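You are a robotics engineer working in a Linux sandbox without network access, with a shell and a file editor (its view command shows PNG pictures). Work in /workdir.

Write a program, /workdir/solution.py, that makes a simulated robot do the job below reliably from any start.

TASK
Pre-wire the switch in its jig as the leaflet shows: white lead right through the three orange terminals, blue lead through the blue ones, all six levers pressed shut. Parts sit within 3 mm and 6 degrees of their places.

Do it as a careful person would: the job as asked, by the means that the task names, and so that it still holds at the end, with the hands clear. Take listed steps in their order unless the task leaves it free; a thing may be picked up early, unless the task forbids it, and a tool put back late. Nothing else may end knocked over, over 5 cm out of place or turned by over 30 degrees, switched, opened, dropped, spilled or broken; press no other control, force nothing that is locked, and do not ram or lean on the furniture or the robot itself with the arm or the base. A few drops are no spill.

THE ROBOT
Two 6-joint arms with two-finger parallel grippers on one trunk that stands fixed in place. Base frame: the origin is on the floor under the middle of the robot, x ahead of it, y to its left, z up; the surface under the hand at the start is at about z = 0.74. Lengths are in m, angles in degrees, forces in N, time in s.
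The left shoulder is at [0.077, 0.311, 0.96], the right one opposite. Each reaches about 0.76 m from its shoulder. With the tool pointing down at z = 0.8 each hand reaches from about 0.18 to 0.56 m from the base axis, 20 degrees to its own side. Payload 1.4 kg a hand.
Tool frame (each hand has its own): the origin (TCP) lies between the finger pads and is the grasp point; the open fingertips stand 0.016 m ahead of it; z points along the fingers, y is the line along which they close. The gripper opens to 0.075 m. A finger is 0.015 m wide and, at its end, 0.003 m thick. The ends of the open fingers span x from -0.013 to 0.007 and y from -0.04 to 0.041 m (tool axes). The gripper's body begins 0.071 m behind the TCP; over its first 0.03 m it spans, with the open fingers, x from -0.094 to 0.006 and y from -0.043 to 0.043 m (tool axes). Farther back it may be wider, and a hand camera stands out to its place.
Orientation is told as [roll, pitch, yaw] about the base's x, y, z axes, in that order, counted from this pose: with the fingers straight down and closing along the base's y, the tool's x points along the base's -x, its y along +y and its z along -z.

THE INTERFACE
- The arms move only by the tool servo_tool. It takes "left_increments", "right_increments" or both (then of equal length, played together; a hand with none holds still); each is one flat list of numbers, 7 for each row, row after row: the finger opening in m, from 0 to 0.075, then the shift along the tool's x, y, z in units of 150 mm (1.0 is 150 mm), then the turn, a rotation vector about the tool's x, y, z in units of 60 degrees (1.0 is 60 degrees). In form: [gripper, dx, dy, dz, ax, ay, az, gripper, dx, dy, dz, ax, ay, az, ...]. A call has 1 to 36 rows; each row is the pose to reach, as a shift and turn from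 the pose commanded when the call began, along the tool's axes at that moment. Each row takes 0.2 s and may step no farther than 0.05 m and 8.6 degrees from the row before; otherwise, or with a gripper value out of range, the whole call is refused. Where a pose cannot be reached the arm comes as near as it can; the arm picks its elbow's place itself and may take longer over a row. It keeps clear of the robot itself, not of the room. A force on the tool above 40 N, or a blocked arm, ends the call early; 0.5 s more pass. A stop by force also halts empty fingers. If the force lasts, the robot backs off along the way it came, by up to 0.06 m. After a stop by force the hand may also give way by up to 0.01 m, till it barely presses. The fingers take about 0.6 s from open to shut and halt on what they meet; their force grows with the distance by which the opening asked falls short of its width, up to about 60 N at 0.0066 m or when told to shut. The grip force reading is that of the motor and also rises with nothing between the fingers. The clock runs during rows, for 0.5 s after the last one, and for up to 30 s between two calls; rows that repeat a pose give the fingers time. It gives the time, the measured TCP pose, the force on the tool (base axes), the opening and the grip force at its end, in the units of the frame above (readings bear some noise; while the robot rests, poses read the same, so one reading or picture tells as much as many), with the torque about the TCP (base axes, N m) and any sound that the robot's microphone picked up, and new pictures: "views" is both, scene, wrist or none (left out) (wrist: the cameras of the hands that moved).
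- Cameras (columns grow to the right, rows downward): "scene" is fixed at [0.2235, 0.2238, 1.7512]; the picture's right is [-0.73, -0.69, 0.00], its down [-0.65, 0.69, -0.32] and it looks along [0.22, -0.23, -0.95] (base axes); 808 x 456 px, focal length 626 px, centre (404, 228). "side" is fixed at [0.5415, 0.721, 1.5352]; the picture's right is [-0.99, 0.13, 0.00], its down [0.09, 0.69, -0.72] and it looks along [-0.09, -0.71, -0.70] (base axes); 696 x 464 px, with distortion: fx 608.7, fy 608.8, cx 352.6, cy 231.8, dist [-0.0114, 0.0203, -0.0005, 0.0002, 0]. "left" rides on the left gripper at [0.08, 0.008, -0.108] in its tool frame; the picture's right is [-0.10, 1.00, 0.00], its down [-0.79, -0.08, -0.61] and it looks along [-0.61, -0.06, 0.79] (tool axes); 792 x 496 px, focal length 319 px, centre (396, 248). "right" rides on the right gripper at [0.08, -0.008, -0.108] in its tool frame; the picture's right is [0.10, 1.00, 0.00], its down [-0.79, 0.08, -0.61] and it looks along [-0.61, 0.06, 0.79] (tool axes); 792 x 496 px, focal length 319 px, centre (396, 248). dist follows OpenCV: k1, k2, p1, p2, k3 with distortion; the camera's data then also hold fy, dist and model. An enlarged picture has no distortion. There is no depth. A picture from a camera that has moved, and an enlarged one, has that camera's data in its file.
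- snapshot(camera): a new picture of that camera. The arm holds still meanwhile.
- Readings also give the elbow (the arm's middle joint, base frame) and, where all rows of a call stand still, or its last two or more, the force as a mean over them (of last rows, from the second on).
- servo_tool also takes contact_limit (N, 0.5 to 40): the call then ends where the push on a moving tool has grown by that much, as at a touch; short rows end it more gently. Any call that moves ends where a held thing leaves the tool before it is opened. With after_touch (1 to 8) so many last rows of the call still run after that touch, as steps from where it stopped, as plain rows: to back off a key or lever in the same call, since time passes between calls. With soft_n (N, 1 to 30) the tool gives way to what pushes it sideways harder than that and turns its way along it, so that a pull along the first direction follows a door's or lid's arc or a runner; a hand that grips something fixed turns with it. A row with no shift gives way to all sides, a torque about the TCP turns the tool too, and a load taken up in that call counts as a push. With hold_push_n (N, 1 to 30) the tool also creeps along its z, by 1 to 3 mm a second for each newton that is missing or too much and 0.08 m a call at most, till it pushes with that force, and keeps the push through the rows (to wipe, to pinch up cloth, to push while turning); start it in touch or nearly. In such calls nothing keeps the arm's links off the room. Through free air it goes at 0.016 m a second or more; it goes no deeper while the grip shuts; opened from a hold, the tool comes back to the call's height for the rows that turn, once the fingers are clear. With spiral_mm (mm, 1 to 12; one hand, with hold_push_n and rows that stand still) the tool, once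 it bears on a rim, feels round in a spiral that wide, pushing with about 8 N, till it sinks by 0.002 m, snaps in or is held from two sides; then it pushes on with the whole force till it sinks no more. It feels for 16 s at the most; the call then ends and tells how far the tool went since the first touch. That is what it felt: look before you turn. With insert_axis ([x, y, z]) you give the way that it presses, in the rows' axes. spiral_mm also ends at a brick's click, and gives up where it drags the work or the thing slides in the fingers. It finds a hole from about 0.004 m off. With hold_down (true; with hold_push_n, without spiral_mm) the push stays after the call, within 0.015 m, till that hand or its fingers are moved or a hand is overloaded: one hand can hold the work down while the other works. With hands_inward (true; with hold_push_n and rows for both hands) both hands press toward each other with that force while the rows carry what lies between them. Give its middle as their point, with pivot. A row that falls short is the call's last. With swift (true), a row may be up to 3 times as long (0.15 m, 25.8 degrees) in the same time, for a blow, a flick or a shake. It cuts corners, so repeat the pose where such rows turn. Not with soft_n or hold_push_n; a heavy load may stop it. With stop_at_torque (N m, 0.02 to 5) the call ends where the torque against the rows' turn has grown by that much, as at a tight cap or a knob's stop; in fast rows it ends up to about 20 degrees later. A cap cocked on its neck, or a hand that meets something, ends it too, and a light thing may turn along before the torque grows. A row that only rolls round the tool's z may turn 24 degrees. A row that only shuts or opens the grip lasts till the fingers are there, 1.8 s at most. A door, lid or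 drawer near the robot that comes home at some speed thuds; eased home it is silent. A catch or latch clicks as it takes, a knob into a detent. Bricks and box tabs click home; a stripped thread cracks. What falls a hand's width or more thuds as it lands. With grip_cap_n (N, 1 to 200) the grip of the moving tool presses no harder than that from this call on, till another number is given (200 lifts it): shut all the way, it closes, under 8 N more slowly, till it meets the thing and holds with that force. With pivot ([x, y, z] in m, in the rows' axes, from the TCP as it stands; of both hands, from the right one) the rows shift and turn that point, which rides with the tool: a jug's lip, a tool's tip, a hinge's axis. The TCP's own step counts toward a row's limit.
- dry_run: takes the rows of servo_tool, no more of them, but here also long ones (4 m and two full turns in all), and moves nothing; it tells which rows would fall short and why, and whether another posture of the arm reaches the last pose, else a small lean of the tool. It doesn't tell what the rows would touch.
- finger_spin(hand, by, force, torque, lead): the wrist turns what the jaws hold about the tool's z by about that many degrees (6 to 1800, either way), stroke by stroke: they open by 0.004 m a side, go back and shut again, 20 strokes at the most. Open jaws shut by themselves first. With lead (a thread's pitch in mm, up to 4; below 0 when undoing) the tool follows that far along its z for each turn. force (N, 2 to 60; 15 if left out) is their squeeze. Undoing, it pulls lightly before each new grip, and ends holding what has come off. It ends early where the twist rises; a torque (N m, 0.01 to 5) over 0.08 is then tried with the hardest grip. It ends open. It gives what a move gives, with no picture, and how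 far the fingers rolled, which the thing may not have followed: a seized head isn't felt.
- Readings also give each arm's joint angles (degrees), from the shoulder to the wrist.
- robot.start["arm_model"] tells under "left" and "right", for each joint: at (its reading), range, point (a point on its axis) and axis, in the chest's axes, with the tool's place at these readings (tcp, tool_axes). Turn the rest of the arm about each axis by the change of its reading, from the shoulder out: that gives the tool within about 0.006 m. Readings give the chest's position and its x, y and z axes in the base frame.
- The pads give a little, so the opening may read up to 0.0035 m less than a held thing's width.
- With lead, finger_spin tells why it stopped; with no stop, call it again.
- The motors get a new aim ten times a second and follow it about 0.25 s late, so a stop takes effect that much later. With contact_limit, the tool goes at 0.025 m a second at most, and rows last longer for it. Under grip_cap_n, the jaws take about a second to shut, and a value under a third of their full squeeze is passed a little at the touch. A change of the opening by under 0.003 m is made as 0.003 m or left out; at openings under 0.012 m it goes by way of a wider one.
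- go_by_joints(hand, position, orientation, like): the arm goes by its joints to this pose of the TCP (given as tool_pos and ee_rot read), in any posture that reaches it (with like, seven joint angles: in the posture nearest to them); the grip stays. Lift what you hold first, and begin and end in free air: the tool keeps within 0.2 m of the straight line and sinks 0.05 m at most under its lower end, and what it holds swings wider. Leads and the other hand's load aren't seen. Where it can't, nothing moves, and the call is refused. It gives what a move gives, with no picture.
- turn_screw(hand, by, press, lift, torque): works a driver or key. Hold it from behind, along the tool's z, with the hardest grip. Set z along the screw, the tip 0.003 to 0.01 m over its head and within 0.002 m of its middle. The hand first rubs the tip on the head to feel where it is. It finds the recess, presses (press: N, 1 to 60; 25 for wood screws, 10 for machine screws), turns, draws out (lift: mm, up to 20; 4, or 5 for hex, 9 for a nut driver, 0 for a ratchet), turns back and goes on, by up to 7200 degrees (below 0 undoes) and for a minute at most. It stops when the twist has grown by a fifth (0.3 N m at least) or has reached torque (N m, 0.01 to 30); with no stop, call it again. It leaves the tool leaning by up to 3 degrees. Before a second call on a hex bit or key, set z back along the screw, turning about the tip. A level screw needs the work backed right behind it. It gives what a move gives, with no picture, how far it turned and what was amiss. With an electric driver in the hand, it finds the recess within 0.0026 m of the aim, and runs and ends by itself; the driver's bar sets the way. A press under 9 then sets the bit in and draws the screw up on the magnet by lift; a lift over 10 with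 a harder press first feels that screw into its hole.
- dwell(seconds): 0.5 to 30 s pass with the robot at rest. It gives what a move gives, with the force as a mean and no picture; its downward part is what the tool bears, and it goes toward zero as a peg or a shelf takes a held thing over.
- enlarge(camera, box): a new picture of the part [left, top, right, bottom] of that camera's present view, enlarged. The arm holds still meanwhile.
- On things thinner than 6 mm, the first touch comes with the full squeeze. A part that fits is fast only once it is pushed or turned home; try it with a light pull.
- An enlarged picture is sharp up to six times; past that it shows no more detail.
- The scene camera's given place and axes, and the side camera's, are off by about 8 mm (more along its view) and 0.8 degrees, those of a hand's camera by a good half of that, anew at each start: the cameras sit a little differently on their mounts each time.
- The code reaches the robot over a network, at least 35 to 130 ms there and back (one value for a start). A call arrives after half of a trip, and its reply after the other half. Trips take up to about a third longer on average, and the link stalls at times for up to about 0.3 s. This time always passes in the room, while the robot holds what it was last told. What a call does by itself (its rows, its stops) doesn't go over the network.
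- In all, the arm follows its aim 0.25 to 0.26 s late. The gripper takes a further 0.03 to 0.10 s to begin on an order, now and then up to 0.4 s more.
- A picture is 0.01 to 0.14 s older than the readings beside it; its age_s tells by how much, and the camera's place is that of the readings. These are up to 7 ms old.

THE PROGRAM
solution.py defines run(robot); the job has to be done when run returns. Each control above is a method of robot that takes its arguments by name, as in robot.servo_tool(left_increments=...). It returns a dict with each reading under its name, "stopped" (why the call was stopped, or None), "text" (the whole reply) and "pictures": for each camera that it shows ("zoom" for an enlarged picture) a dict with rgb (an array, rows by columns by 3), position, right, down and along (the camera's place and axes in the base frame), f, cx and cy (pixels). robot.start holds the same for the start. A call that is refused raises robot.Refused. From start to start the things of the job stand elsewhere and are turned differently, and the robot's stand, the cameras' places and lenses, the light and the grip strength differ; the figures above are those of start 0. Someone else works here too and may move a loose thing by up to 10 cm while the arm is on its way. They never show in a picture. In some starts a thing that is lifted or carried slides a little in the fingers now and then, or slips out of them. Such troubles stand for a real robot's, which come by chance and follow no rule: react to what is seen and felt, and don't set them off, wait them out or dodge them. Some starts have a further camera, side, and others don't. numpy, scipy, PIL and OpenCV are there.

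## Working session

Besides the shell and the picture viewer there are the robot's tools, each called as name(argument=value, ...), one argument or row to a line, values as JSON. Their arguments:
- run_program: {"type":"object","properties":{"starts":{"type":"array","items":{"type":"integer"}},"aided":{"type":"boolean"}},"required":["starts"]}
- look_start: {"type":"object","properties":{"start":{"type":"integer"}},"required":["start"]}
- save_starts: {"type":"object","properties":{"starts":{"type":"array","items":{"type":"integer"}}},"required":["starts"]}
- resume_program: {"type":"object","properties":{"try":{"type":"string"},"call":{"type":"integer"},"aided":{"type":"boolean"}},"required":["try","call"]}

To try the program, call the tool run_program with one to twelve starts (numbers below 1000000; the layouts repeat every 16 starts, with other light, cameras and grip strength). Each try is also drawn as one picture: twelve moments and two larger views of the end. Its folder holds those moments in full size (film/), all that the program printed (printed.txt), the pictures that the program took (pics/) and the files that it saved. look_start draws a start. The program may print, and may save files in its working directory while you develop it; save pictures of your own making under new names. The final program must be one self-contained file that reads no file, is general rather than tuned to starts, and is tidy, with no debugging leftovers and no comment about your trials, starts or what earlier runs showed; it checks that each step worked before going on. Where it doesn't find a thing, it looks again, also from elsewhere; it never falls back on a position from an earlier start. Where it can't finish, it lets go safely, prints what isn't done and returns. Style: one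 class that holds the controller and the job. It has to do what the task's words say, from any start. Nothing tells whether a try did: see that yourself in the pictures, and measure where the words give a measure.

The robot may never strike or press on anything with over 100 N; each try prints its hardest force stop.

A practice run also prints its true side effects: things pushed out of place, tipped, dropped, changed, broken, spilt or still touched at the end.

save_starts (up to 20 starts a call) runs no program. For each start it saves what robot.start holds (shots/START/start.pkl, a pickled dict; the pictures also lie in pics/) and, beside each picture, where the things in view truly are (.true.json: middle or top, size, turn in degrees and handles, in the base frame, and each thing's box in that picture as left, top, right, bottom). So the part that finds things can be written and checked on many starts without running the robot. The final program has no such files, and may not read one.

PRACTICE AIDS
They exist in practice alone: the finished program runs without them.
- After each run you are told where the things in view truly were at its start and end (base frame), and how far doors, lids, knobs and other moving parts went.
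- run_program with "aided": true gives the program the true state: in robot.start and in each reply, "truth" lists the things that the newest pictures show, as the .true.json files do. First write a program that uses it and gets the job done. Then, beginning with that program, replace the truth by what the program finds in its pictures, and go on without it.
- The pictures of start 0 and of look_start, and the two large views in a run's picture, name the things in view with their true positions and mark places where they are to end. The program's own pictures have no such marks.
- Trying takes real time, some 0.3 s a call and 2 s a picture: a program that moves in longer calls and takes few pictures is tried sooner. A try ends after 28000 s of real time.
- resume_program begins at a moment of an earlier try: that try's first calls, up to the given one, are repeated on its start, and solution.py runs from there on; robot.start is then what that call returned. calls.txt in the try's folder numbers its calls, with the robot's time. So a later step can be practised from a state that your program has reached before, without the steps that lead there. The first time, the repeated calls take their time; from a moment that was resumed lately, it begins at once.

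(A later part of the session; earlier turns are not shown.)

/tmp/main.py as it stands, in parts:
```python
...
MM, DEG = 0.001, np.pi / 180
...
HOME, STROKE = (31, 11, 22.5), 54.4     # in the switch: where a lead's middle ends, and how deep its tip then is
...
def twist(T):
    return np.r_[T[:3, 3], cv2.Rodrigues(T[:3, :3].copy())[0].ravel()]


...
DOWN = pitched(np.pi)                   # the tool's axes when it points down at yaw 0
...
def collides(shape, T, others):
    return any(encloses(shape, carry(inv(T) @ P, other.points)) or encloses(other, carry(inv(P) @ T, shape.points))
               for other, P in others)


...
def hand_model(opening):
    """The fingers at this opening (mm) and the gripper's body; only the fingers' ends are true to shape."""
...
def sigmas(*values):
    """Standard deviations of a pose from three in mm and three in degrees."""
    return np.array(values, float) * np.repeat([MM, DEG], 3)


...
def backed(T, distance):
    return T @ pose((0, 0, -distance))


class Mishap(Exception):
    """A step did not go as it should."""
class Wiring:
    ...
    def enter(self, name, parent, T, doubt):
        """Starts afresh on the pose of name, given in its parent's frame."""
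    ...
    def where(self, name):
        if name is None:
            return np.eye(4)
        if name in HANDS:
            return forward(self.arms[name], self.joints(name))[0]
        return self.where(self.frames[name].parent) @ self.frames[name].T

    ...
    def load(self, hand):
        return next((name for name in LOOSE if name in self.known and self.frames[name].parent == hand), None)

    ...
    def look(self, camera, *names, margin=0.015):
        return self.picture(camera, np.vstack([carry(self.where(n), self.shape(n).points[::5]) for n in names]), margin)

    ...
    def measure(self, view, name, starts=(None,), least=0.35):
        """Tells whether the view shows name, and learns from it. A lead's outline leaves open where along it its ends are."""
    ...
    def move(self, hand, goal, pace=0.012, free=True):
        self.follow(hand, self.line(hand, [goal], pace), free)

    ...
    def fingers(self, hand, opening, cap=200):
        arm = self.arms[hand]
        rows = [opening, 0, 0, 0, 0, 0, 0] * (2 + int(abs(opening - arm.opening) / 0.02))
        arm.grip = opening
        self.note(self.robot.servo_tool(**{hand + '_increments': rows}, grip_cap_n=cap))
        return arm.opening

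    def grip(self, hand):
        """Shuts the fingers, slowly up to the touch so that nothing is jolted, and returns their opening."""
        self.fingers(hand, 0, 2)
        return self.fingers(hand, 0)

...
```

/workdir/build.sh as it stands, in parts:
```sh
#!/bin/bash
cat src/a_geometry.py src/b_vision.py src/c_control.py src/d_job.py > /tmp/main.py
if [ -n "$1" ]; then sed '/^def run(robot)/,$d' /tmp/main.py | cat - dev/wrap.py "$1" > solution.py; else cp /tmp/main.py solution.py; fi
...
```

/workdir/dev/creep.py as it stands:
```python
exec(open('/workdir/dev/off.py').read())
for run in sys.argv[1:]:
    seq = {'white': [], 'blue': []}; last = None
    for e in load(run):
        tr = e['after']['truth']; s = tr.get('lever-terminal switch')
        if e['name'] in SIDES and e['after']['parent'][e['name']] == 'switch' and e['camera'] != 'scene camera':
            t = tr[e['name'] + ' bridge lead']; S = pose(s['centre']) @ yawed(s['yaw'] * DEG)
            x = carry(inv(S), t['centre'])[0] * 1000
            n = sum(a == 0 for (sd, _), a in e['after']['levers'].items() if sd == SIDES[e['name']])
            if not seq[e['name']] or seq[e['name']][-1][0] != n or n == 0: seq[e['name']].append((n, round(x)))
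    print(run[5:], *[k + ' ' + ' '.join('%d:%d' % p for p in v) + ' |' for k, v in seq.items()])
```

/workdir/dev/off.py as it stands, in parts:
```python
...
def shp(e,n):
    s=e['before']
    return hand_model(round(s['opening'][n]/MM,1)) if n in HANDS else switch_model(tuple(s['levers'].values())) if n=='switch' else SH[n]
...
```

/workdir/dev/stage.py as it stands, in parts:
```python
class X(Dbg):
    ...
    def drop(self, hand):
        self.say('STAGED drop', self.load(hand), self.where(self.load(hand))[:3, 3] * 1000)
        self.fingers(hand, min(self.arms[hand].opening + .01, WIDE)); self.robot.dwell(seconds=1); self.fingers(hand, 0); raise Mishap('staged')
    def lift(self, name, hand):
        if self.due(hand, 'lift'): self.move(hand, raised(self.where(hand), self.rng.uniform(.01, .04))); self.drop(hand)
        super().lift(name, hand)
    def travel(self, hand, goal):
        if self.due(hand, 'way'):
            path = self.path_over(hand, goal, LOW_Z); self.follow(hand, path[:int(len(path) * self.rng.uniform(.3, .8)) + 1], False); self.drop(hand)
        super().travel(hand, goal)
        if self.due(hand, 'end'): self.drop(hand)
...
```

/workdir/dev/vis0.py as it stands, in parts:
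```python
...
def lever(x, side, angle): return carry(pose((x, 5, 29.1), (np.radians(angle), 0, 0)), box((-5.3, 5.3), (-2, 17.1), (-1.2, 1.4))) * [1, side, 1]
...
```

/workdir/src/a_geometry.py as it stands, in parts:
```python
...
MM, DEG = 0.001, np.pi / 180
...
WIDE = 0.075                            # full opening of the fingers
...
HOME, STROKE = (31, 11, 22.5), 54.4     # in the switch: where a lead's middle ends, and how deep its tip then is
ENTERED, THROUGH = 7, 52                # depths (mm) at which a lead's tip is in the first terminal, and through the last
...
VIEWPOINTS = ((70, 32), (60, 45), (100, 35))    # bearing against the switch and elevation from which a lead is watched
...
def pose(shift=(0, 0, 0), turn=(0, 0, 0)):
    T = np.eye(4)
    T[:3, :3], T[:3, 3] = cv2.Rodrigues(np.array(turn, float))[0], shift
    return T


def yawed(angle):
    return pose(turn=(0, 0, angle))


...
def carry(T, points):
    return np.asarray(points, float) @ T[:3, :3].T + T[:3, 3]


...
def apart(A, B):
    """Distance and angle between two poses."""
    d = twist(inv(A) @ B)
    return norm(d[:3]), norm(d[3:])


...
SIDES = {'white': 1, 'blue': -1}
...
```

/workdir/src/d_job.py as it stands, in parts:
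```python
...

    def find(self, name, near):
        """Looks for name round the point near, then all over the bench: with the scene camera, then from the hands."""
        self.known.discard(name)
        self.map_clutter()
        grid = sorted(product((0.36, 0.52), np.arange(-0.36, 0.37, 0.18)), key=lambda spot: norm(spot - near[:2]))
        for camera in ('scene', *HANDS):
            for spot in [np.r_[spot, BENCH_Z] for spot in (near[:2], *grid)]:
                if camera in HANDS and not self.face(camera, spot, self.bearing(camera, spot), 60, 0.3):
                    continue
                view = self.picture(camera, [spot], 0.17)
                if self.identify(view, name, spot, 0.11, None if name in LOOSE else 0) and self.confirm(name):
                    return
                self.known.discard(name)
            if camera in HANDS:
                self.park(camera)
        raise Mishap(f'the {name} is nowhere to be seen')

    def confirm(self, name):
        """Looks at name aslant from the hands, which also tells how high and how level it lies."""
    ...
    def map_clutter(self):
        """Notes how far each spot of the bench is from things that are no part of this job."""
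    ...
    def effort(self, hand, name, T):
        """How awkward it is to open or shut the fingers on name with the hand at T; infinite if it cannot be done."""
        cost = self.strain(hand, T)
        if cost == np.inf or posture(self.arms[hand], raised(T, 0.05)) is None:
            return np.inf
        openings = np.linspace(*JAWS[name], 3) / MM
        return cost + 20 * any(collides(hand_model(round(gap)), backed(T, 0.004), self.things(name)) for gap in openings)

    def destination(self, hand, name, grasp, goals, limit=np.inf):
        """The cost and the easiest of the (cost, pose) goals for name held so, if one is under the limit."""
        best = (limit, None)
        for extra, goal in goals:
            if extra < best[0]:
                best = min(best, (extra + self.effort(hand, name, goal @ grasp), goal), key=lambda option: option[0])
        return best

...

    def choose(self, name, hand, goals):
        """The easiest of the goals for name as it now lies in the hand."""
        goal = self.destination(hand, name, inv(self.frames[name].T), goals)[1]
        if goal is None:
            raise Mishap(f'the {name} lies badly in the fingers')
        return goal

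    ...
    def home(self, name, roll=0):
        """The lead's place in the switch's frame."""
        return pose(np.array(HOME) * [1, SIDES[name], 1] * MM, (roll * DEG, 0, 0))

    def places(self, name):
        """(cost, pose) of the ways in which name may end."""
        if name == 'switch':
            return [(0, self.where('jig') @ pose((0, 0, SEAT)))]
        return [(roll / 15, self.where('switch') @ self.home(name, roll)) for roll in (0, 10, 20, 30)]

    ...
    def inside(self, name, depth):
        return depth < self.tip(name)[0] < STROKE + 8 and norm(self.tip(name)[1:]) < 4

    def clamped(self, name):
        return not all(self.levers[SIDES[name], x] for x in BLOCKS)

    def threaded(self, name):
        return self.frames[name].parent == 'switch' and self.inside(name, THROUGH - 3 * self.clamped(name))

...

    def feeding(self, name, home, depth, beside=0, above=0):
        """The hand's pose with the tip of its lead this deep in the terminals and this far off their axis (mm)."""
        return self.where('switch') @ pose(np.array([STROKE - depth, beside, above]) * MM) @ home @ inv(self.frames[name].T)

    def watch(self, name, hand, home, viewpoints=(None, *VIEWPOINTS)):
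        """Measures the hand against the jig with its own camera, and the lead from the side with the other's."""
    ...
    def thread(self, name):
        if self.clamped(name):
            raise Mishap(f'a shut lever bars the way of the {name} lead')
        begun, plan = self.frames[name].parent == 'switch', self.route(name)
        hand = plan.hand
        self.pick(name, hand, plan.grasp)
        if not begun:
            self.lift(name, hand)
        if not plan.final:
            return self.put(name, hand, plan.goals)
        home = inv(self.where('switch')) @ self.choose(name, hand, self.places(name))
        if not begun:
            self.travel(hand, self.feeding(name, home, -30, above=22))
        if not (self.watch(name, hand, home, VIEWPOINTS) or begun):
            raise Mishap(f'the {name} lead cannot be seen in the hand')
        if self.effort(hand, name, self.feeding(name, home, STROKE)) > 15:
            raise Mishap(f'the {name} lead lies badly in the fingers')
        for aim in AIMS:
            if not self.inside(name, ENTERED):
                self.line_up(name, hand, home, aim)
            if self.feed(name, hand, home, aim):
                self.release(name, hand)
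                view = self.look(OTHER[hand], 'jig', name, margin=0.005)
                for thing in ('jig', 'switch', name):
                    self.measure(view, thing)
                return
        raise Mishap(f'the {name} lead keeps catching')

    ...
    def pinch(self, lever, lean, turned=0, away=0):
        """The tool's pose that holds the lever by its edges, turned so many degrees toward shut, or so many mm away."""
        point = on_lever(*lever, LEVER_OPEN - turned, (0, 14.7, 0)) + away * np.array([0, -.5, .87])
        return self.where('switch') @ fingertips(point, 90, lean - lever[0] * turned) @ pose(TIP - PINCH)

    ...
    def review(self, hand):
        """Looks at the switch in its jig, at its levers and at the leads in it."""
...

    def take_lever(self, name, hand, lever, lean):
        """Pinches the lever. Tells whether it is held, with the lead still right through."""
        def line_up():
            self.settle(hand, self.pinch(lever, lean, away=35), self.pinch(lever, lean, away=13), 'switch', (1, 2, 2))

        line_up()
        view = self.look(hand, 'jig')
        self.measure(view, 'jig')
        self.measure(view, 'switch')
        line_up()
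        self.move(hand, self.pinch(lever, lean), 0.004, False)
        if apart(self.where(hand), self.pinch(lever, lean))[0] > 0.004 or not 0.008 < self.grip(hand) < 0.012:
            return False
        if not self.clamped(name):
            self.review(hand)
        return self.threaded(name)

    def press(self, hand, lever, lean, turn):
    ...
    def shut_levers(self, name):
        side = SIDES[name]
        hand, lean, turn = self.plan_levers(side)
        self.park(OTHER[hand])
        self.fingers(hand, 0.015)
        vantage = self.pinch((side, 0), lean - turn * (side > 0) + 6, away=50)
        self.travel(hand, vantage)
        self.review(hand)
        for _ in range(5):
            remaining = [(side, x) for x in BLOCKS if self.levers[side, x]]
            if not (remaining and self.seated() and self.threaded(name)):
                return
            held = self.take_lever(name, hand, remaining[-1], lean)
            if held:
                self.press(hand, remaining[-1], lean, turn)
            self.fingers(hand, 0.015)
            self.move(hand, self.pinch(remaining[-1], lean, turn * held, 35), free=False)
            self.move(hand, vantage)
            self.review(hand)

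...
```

```bash
cd /workdir && python3 - <<'EOF'
def sub(f, a, b):
    s = open(f).read(); assert s.count(a) == 1, (f, a, s.count(a)); open(f, 'w').write(s.replace(a, b))
sub('src/d_job.py', '''    def find(self, name, near):
        """Looks for name round the point near, then all over the bench: with the scene camera, then from the hands."""
        self.known.discard(name)
        self.map_clutter()
''', '''    def in_terminals(self, name):
        """Whether the lead, however deep, is seen to stick in its terminals."""
        view = self.look('scene', 'jig', margin=0.06)
        for depth in (48, 32, 16):
            self.enter(name, 'switch', self.fed(self.home(name), depth), sigmas(3, .5, .5, 0, 1.5, 1.5))
            if self.measure(view, name, least=0.5) and self.inside(name, ENTERED):
                return self.confirm(name) and self.inside(name, ENTERED)
        return False

    def find(self, name, near):
        """Looks for name round the point near, then all over the bench: with the scene camera, then from the hands."""
        self.known.discard(name)
        self.map_clutter()
        if name in SIDES and self.in_terminals(name):
            return self.known.add(name)
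''')
sub('src/d_job.py', '''    def feeding(self, name, home, depth, beside=0, above=0):
        """The hand's pose with the tip of its lead this deep in the terminals and this far off their axis (mm)."""
        return self.where('switch') @ pose(np.array([STROKE - depth, beside, above]) * MM) @ home @ inv(self.frames[name].T)
''', '''    def feeding(self, name, home, depth, beside=0, above=0):
        """The hand's pose with the tip of its lead this deep in the terminals and this far off their axis (mm)."""
        return self.where('switch') @ self.fed(home, depth, beside, above) @ inv(self.frames[name].T)
''')
sub('src/d_job.py', '''    def places(self, name):''', '''    def fed(self, home, depth, beside=0, above=0):
        """A lead's pose in the switch's frame on its way to home."""
        return pose(np.array([STROKE - depth, beside, above]) * MM) @ home

    def places(self, name):''')
sub('src/d_job.py', '''            self.review(hand)
        return self.threaded(name)
''', '''            self.measure(self.look('scene', name, margin=0.03), name)
        return self.inside(name, THROUGH - GIVE)
''')
sub('src/d_job.py', "THROUGH - 3 * self.clamped(name)", "THROUGH - GIVE * self.clamped(name)")
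sub('src/a_geometry.py', "AIMS = ", "GIVE = 2.5                              # mm less that will do once the levers are being shut\nAIMS = ")
s = open('dev/stage.py').read()
s = s.replace("self.fingers(hand, min(self.arms[hand].opening + .01, WIDE)); self.robot.dwell(seconds=1); self.fingers(hand, 0); raise Mishap('staged')",
 "self.fingers(hand, min(self.arms[hand].opening + .01, WIDE)); self.robot.dwell(seconds=1)\n        if self.load(hand) in SIDES and self.inside(self.load(hand), -3): self.move(hand, backed(self.where(hand), .012))\n        self.fingers(hand, 0); raise Mishap('staged')")
open('dev/stage.py', 'w').write(s)
EOF
./build.sh dev/stage.py; cat dev/full.py
```

```text
def run(robot):
    w = Dbg(robot)
    try: w.work()
    finally: w.flush()
```

run_program(
  starts=[105,106],
  aided=true,
)

```text
start 105: the program ran to its end; ended at 506 s after 296 calls; force stops 0; side effects: none; picture: runs/037_start105/film.png
truly, at the start (base frame, m): lever-terminal switch middle [0.502, 0.3, 0.754], turned 178.0 degrees; white bridge lead middle [0.452, -0.09, 0.765], turned -90.0 degrees; blue bridge lead middle [0.408, -0.09, 0.765], turned -90.0 degrees; grey bell push module middle [0.42, 0.49, 0.757], turned -90.0 degrees; white socket module middle [0.42, 0.435, 0.757], turned -90.0 degrees; cream switch module middle [0.42, 0.38, 0.757], turned -90.0 degrees; red pigtail middle [0.511, 0.484, 0.788], turned -90.0 degrees; brown pigtail middle [0.512, 0.452, 0.788], turned -90.0 degrees; white pigtail middle [0.512, 0.418, 0.788], turned -90.0 degrees; first blue terminal lever middle [0.482, 0.31, 0.776], turned to 60.0 degrees (shut 0.0, open 60.0); blue pigtail middle [0.547, 0.483, 0.788], turned -90.0 degrees; green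 pigtail middle [0.547, 0.45, 0.788], turned -90.0 degrees; first orange terminal lever middle [0.482, 0.291, 0.776], turned to 60.0 degrees (shut 0.0, open 60.0); black pigtail middle [0.548, 0.418, 0.788], turned -90.0 degrees; second blue terminal lever middle [0.502, 0.309, 0.776], turned to 60.0 degrees (shut 0.0, open 60.0); yellow pigtail middle [0.548, 0.386, 0.788], turned -90.0 degrees
truly, at the end (base frame, m): lever-terminal switch middle [0.475, 0.1, 0.772], turned -91.0 degrees; white bridge lead middle [0.485, 0.07, 0.781], turned -91.0 degrees; blue bridge lead middle [0.464, 0.07, 0.781], turned -91.0 degrees; white socket module middle [0.42, 0.435, 0.757], turned -90.0 degrees; grey bell push module middle [0.42, 0.49, 0.757], turned -90.0 degrees; cream switch module middle [0.42, 0.38, 0.757], turned -90.0 degrees; brown pigtail middle [0.512, 0.452, 0.788], turned -90.0 degrees; red pigtail middle [0.511, 0.484, 0.788], turned -90.0 degrees; white pigtail middle [0.512, 0.418, 0.788], turned -90.0 degrees; green pigtail middle [0.547, 0.45, 0.788], turned -90.0 degrees; blue pigtail middle [0.547, 0.483, 0.788], turned -90.0 degrees; black pigtail middle [0.548, 0.418, 0.788], turned -90.0 degrees; yellow pigtail middle [0.548, 0.386, 0.788], turned -90.0 degrees; third blue terminal lever middle [0.461, 0.12, 0.787], turned to 0.1 degrees (shut 0.0, open 60.0); third orange terminal lever middle [0.489, 0.12, 0.787], turned to 0.0 degrees (shut 0.0, open 60.0); second blue terminal lever middle [0.461, 0.1, 0.787], turned to 0.0 degrees (shut 0.0, open 60.0)
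truly, parts that move: first blue terminal lever turns from 0 (shut) to 60 (open) degrees: 60 at the start, 0 to 60 on the way, 0 at the end; first orange terminal lever turns from 0 (shut) to 60 (open) degrees: 60 at the start, 0 to 60 on the way, -0 at the end; second blue terminal lever turns from 0 (shut) to 60 (open) degrees: 60 at the start, 0 to 60 on the way, 0 at the end; second orange terminal lever turns from 0 (shut) to 60 (open) degrees: 60 at the start, 0 to 60 on the way, -0 at the end; third orange terminal lever turns from 0 (shut) to 60 (open) degrees: 60 at the start, 0 to 60 on the way, 0 at the end; third blue terminal lever turns from 0 (shut) to 60 (open) degrees: 60 at the start, 0 to 60 on the way, 0.1 at the end
Mishap: staged
Mishap: staged

start 106: the program ran to its end; ended at 670 s after 388 calls; force stops 0; side effects: none; picture: runs/037_start106/film.png
truly, at the start (base frame, m): lever-terminal switch middle [0.56, 0.191, 0.754], turned -117.0 degrees; white bridge lead middle [0.452, -0.19, 0.765], turned -90.0 degrees; blue bridge lead middle [0.408, -0.19, 0.765], turned -90.0 degrees; grey bell push module middle [0.42, 0.39, 0.757], turned -90.0 degrees; white socket module middle [0.42, 0.335, 0.757], turned -90.0 degrees; red pigtail middle [0.511, 0.384, 0.788], turned -90.0 degrees; cream switch module middle [0.42, 0.28, 0.757], turned -90.0 degrees; brown pigtail middle [0.512, 0.352, 0.788], turned -90.0 degrees; white pigtail middle [0.512, 0.318, 0.788], turned -90.0 degrees; blue pigtail middle [0.547, 0.383, 0.788], turned -90.0 degrees; green pigtail middle [0.547, 0.35, 0.788], turned -90.0 degrees; black pigtail middle [0.548, 0.318, 0.788], turned -90.0 degrees; yellow pigtail middle [0.548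, 0.286, 0.788], turned -90.0 degrees; triple switch leaflet middle [0.676, -0.122, 0.873], turned -87.0 degrees; white face plate middle [0.44, 0.705, 0.757], turned -90.0 degrees; third blue terminal lever middle [0.56, 0.213, 0.776], turned to 60.0 degrees (shut 0.0, open 60.0)
truly, at the end (base frame, m): lever-terminal switch middle [0.476, 0.0, 0.772], turned -90.0 degrees; white bridge lead middle [0.486, -0.03, 0.781], turned -90.0 degrees; blue bridge lead middle [0.464, -0.03, 0.781], turned -91.0 degrees; grey bell push module middle [0.42, 0.39, 0.757], turned -90.0 degrees; white socket module middle [0.42, 0.335, 0.757], turned -90.0 degrees; cream switch module middle [0.42, 0.28, 0.757], turned -90.0 degrees; red pigtail middle [0.511, 0.384, 0.788], turned -90.0 degrees; brown pigtail middle [0.512, 0.352, 0.788], turned -90.0 degrees; white pigtail middle [0.512, 0.318, 0.788], turned -90.0 degrees; blue pigtail middle [0.547, 0.383, 0.788], turned -90.0 degrees; green pigtail middle [0.547, 0.35, 0.788], turned -90.0 degrees; black pigtail middle [0.548, 0.318, 0.788], turned -90.0 degrees; white face plate middle [0.44, 0.705, 0.757], turned -90.0 degrees; yellow pigtail middle [0.548, 0.286, 0.788], turned -90.0 degrees; first blue terminal lever middle [0.462, -0.019, 0.787], turned to 0.0 degrees (shut 0.0, open 60.0); first orange terminal lever middle [0.489, -0.019, 0.787], turned to -0.0 degrees (shut 0.0, open 60.0)
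truly, parts that move: third blue terminal lever turns from 0 (shut) to 60 (open) degrees: 60 at the start, 0 to 60 on the way, 0 at the end; second blue terminal lever turns from 0 (shut) to 60 (open) degrees: 60 at the start, 0 to 60 on the way, 0 at the end; first blue terminal lever turns from 0 (shut) to 60 (open) degrees: 60 at the start, 0 to 60 on the way, 0 at the end; first orange terminal lever turns from 0 (shut) to 60 (open) degrees: 60 at the start, 0 to 60 on the way, -0 at the end; second orange terminal lever turns from 0 (shut) to 60 (open) degrees: 60 at the start, 0 to 60 on the way, -0 at the end; third orange terminal lever turns from 0 (shut) to 60 (open) degrees: 60 at the start, 0 to 60 on the way, -0 at the end
Mishap: staged
Mishap: staged
Mishap: staged
Mishap: the blue lead lies badly in the fingers
```

```bash
cd /workdir && awk '/STAGED drop blue/{f=1} f{print} /STEP shut_levers \(.blue/{exit}' runs/037_start106/dbg.txt | grep -av "LEVERS\|scene camera switch\|scene camera white\|REPLY\| jig OK\| switch OK" | cut -c1-160 | head -40; grep -a -B2 "DOWN" runs/037_*/dbg.txt | grep -a "scene" | cut -c1-180; python3 dev/creep.py runs/037*
```

```text
 448.6 STAGED drop blue [458.72 -56.16 781.4 ]
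 455.0 MISHAP staged
 455.0 STEP take_stock 
 467.3 FIND blue [ 0.46 -0.06  0.79]
 467.3 v115 scene camera blue OK share 0.59 n 93 inn [ 0.49 -0.35  0.75 -0.    0.24 -0.91] sig [3.13 2.07 6.16 0.2  1.51 1.51] chi 0.7
 467.3 SLIDE blue 17.5 
 467.3 v115 scene camera blue OK share 0.84 n 156 inn [-0.3   0.19 -0.65 -0.    0.41  0.08] sig [2.76 2.04 6.17 0.2  1.75 1.15] chi 0.3
 472.8 v116 right camera blue OK share 0.88 n 169 inn [ 1.48  1.24 -1.   -0.    1.96  0.31] sig [3.3  3.15 3.38 0.54 1.6  0.72] chi 1.5
 482.9 v117 left camera blue OK share 0.92 n 175 inn [ 0.37 -0.31  0.56 -0.03 -0.47  0.02] sig [3.51 3.37 3.97 0.48 0.87 0.61] chi 0.7
 488.9 TELL blue [458.58 -55.66 780.17] yaw -90.2 truth ([0.464, -0.055, 0.779], -90.0, 3) in switch: est [ 55.29 -11.22  21.94] true [ 56. -11.  21.]
 488.9 STEP thread ('blue',)
 488.9 ROUTE blue right final 0.3 took 0.0
 494.7 v119 right camera blue OK share 0.91 n 146 inn [-0.31  0.72 -0.22  0.12  0.16  0.3 ] sig [4.91 2.84 3.13 0.52 0.65 0.64] chi 0.6
 497.2 v120 right camera blue OK share 0.83 n 136 inn [-0.05 -0.09 -0.5  -0.03 -0.09 -0.04] sig [1.29 0.85 2.43 0.35 0.51 0.24] chi 0.3
 508.3 v122 left camera blue OK share 0.87 n 132 inn [ 0.87  1.75 -0.15  0.01  0.01 -0.1 ] sig [ 6.6  13.25  9.43  0.28  2.03  0.76] chi 0.5
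 508.3 TIP [29.89  0.11  1.3 ] in switch: est [ 55.46 -10.83  21.42] true [ 55. -11.  22.]
 508.3 MISHAP the blue lead lies badly in the fingers
 508.3 STEP take_stock 
 524.4 v125 scene camera blue OK share 0.86 n 161 inn [-1.29  0.57 -0.52  0.01  0.03  2.31] sig [1.76 2.18 6.15 0.28 1.14 1.23] chi 2.3
 524.4 STEP thread ('blue',)
 524.4 ROUTE blue right final 0.7 took 0.1
 531.1 v127 right camera blue OK share 0.85 n 145 inn [0.34 1.6  1.17 0.26 0.12 0.09] sig [5.17 2.93 3.3  0.52 1.11 0.61] chi 0.6
 533.7 v128 right camera blue OK share 0.80 n 132 inn [ 0.56 -0.18  1.37  0.03 -0.14 -0.01] sig [1.3  0.81 2.64 0.31 0.93 0.25] chi 0.7
 544.4 v130 left camera blue OK share 0.90 n 149 inn [-2.12 -3.35 -1.43 -0.02  0.62  0.09] sig [ 6.89 13.04  6.5   0.27  2.03  0.76] chi 1.3
 544.4 TIP [30.93 -0.3   1.29] in switch: est [54.35 -8.9  21.04] true [ 55. -10.  21.]
 547.8 v132 left camera blue OK share 0.80 n 130 inn [-0.46 -2.93  3.85  0.    4.33  0.02] sig [ 5.44 11.95  8.71  0.25  1.08  1.23] chi 4.5
 547.8 TIP [34.94 -1.14  1.38] in switch: est [ 50.41 -11.41  21.44] true [ 51. -12.  22.]
 550.3 FEED False (0, 0.3) from [30.93 -0.3   1.29] to [22.05 -0.25 -2.51]
 551.9 v134 left camera blue OK share 0.84 n 138 inn [-0.64 -0.79  0.62 -0.01  1.29 -0.43] sig [ 5.89 11.98  8.4   0.39  1.29  1.52] chi 1.3
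 551.9 TIP [30.42 -1.04  1.24] in switch: est [ 54.96 -11.66  22.2 ] true [ 55. -10.  24.]
 555.1 v136 left camera blue OK share 0.87 n 121 inn [-1.18 -2.25  0.54  0.02  0.01  0.48] sig [ 5.24 13.15  6.59  0.39  1.34  1.61] chi 0.8
 555.1 TIP [46.54 -0.22  1.25] in switch: est [38.85 -9.94 23.71] true [38.15 -8.34 26.  ]
 557.9 v138 left camera blue OK share 0.80 n 109 inn [-4.58 -3.84 -1.32  0.   -0.22  0.2 ] sig [ 4.99 13.48  6.02  0.38  1.26  1.77] chi 4.6
 557.9 TIP [55.17  1.24  1.06] in switch: est [30.23 -9.45 23.76] true [31. -8. 26.]
 557.9 FEED True (0, 0.8) from [22.05 -0.25 -2.51] to [55.17  1.24  1.06]
 563.7 v139 left camera blue OK share 0.92 n 123 inn [-1.53 -4.24  1.01 -0.09  0.46 -2.48] sig [2.28 2.96 2.19 0.58 1.33 2.09] chi 2.8
 563.7 STEP take_stock 
 574.1 v142 scene camera blue OK share 0.97 n 131 inn [ 1.59  2.29 -0.49  0.03  0.6   0.72] sig [1.53 1.44 6.49 0.56 1.26 1.52] chi 1.8
 574.1 STEP shut_levers ('blue',)
runs/037_start105/dbg.txt- 210.7 v58 scene camera white FAIL share 0.00 n 0 inn [0. 0. 0. 0. 0. 0.] sig [2.74 0.67 8.12 0.33 0.66 0.34] chi 0.0
runs/037_start105/dbg.txt- 437.9 v108 scene camera blue FAIL share 0.22 n 25 inn [-0.02 -0.05  0.04  0.    0.01 -0.  ] sig [2.77 0.83 7.86 0.32 0.52 0.28] chi 0.2
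runs/037_start106/dbg.txt- 333.6 v85 scene camera white FAIL share 0.00 n 0 inn [-0.  0.  0.  0.  0.  0.] sig [1.17 1.16 6.44 0.28 0.43 0.38] chi 0.0
runs/037_start106/dbg.txt- 596.3 v146 scene camera blue OK share 0.76 n 95 inn [-0.1   0.07  1.93  0.    0.02  0.04] sig [1.11 0.48 6.4  0.56 0.39 0.27] chi 0.7
037_start105 white 0:31 0:31 1:31 2:31 3:31 | blue 0:31 0:31 1:31 2:30 3:30 |
037_start106 white 0:31 0:31 1:31 2:31 3:31 | blue 0:56 0:56 0:56 0:56 0:55 0:55 0:30 0:30 1:31 2:30 3:30 |
```

```bash
cd /workdir && cat > /tmp/d.py <<'EOF'
exec(open('/workdir/dev/off.py').read())
L=load('runs/037_start106')
for n in (122,130):
  e=[e for e in L if e['n']==n and e['name']=='blue'][0]
  A=e['after']['T']; inh=inv(A['right'])@A['blue']
  print('in hand', inh[:3,3]*1000, twist(inh)[3:]/DEG, 'hand in switch', twist(inv(A['switch'])@A['right']@DOWN)*U)
  for roll in (0,10,20,30):
    T=A['switch']@pose(np.array(HOME)*[1,-1,1]*MM,(roll*DEG,0,0))@inv(inh)
    print(roll, [(k,[collides(hand_model(g),backed(T,.004),[(shp(e,k),A[k])]) for g in (1,8,16)]) for k in ('jig','rack','switch','white')])
EOF
python3 /tmp/d.py
```

```text
in hand [-30.22  -0.03  14.58] [180.     0.14  -0.46] hand in switch [  86.32  -11.51   34.58   -4.15    4.5  -179.8 ]
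0 [('jig', [False, False, False]), ('rack', [False, False, False]), ('switch', [False, False, False]), ('white', [False, False, False])]
10 [('jig', [False, False, False]), ('rack', [False, False, False]), ('switch', [False, False, False]), ('white', [False, False, False])]
20 [('jig', [False, False, False]), ('rack', [False, False, False]), ('switch', [False, False, False]), ('white', [False, False, False])]
30 [('jig', [False, False, False]), ('rack', [False, False, False]), ('switch', [False, False, False]), ('white', [False, False, False])]
in hand [-31.42   0.06  15.08] [180.    -0.11   0.76] hand in switch [  86.31   -7.69   34.89   -3.48    0.73 -177.68]
0 [('jig', [False, False, False]), ('rack', [False, False, False]), ('switch', [False, False, False]), ('white', [False, False, False])]
10 [('jig', [False, False, False]), ('rack', [False, False, False]), ('switch', [False, False, False]), ('white', [False, False, False])]
20 [('jig', [False, False, False]), ('rack', [False, False, False]), ('switch', [False, False, False]), ('white', [False, False, False])]
30 [('jig', [False, False, False]), ('rack', [False, False, False]), ('switch', [False, False, False]), ('white', [False, False, False])]
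```

```bash
cd /workdir && python3 - <<'EOF'
def sub(f, a, b):
    s = open(f).read(); assert s.count(a) == 1, (f, a, s.count(a)); open(f, 'w').write(s.replace(a, b))
sub('src/d_job.py', '''    def take_lever(self, name, hand, lever, lean):
        """Pinches the lever. Tells whether it is held, with the lead still right through."""''', '''    def take_lever(self, hand, lever, lean):
        """Pinches the lever by its edges, and tells whether it is held."""''')
sub('src/d_job.py', '''        if apart(self.where(hand), self.pinch(lever, lean))[0] > 0.004 or not 0.008 < self.grip(hand) < 0.012:
            return False
        if not self.clamped(name):
            self.measure(self.look('scene', name, margin=0.03), name)
        return self.inside(name, THROUGH - GIVE)
''', '''        return apart(self.where(hand), self.pinch(lever, lean))[0] < 0.004 and 0.008 < self.grip(hand) < 0.012
''')
sub('src/d_job.py', "self.take_lever(name, hand,", "self.take_lever(hand,")
sub('src/d_job.py', '''    def choose(self, name, hand, goals):
        """The easiest of the goals for name as it now lies in the hand."""
        goal = self.destination(hand, name, inv(self.frames[name].T), goals)[1]
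''', '''    def choose(self, name, hand, goals, limit=np.inf):
        """The easiest of the goals for name as it now lies in the hand."""
        goal = self.destination(hand, name, inv(self.frames[name].T), goals, limit)[1]
''')
sub('src/d_job.py', '''        home = inv(self.where('switch')) @ self.choose(name, hand, self.places(name))
        if not begun:
            self.travel(hand, self.feeding(name, home, -30, above=22))
        if not (self.watch(name, hand, home, VIEWPOINTS) or begun):
            raise Mishap(f'the {name} lead cannot be seen in the hand')
        if self.effort(hand, name, self.feeding(name, home, STROKE)) > 15:
            raise Mishap(f'the {name} lead lies badly in the fingers')
''', '''        home = inv(self.where('switch')) @ self.choose(name, hand, self.places(name))
        if not begun:
            self.travel(hand, self.feeding(name, home, -30, above=22))
        if not (self.watch(name, hand, home, VIEWPOINTS) or begun):
            raise Mishap(f'the {name} lead cannot be seen in the hand')
        home = inv(self.where('switch')) @ self.choose(name, hand, self.places(name), CRAMPED)
''')
sub('src/d_job.py', "return cost + 20 * any(", "return cost + CRAMPED * any(")
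sub('src/a_geometry.py', "PINCH = ", "CRAMPED = 20                            # and what it costs if the fingers would touch something\nPINCH = ")
EOF
cat > dev/verdict.py <<'EOF'
exec(open('/workdir/dev/off.py').read())
for run in sys.argv[1:]:
    tr = load(run)[-1]['after']['truth']; s = tr['lever-terminal switch']; S = pose(s['centre']) @ yawed(s['yaw'] * DEG)
    print(run[5:], s['centre'], s['yaw'], s['tilt'], *[carry(inv(S), tr[n + ' bridge lead']['centre']) * 1000 for n in SIDES], [round(t['now']) for n, t in tr.items() if 'terminal lever' in n])
EOF
./build.sh dev/stage.py
```

```text
(no output)
```

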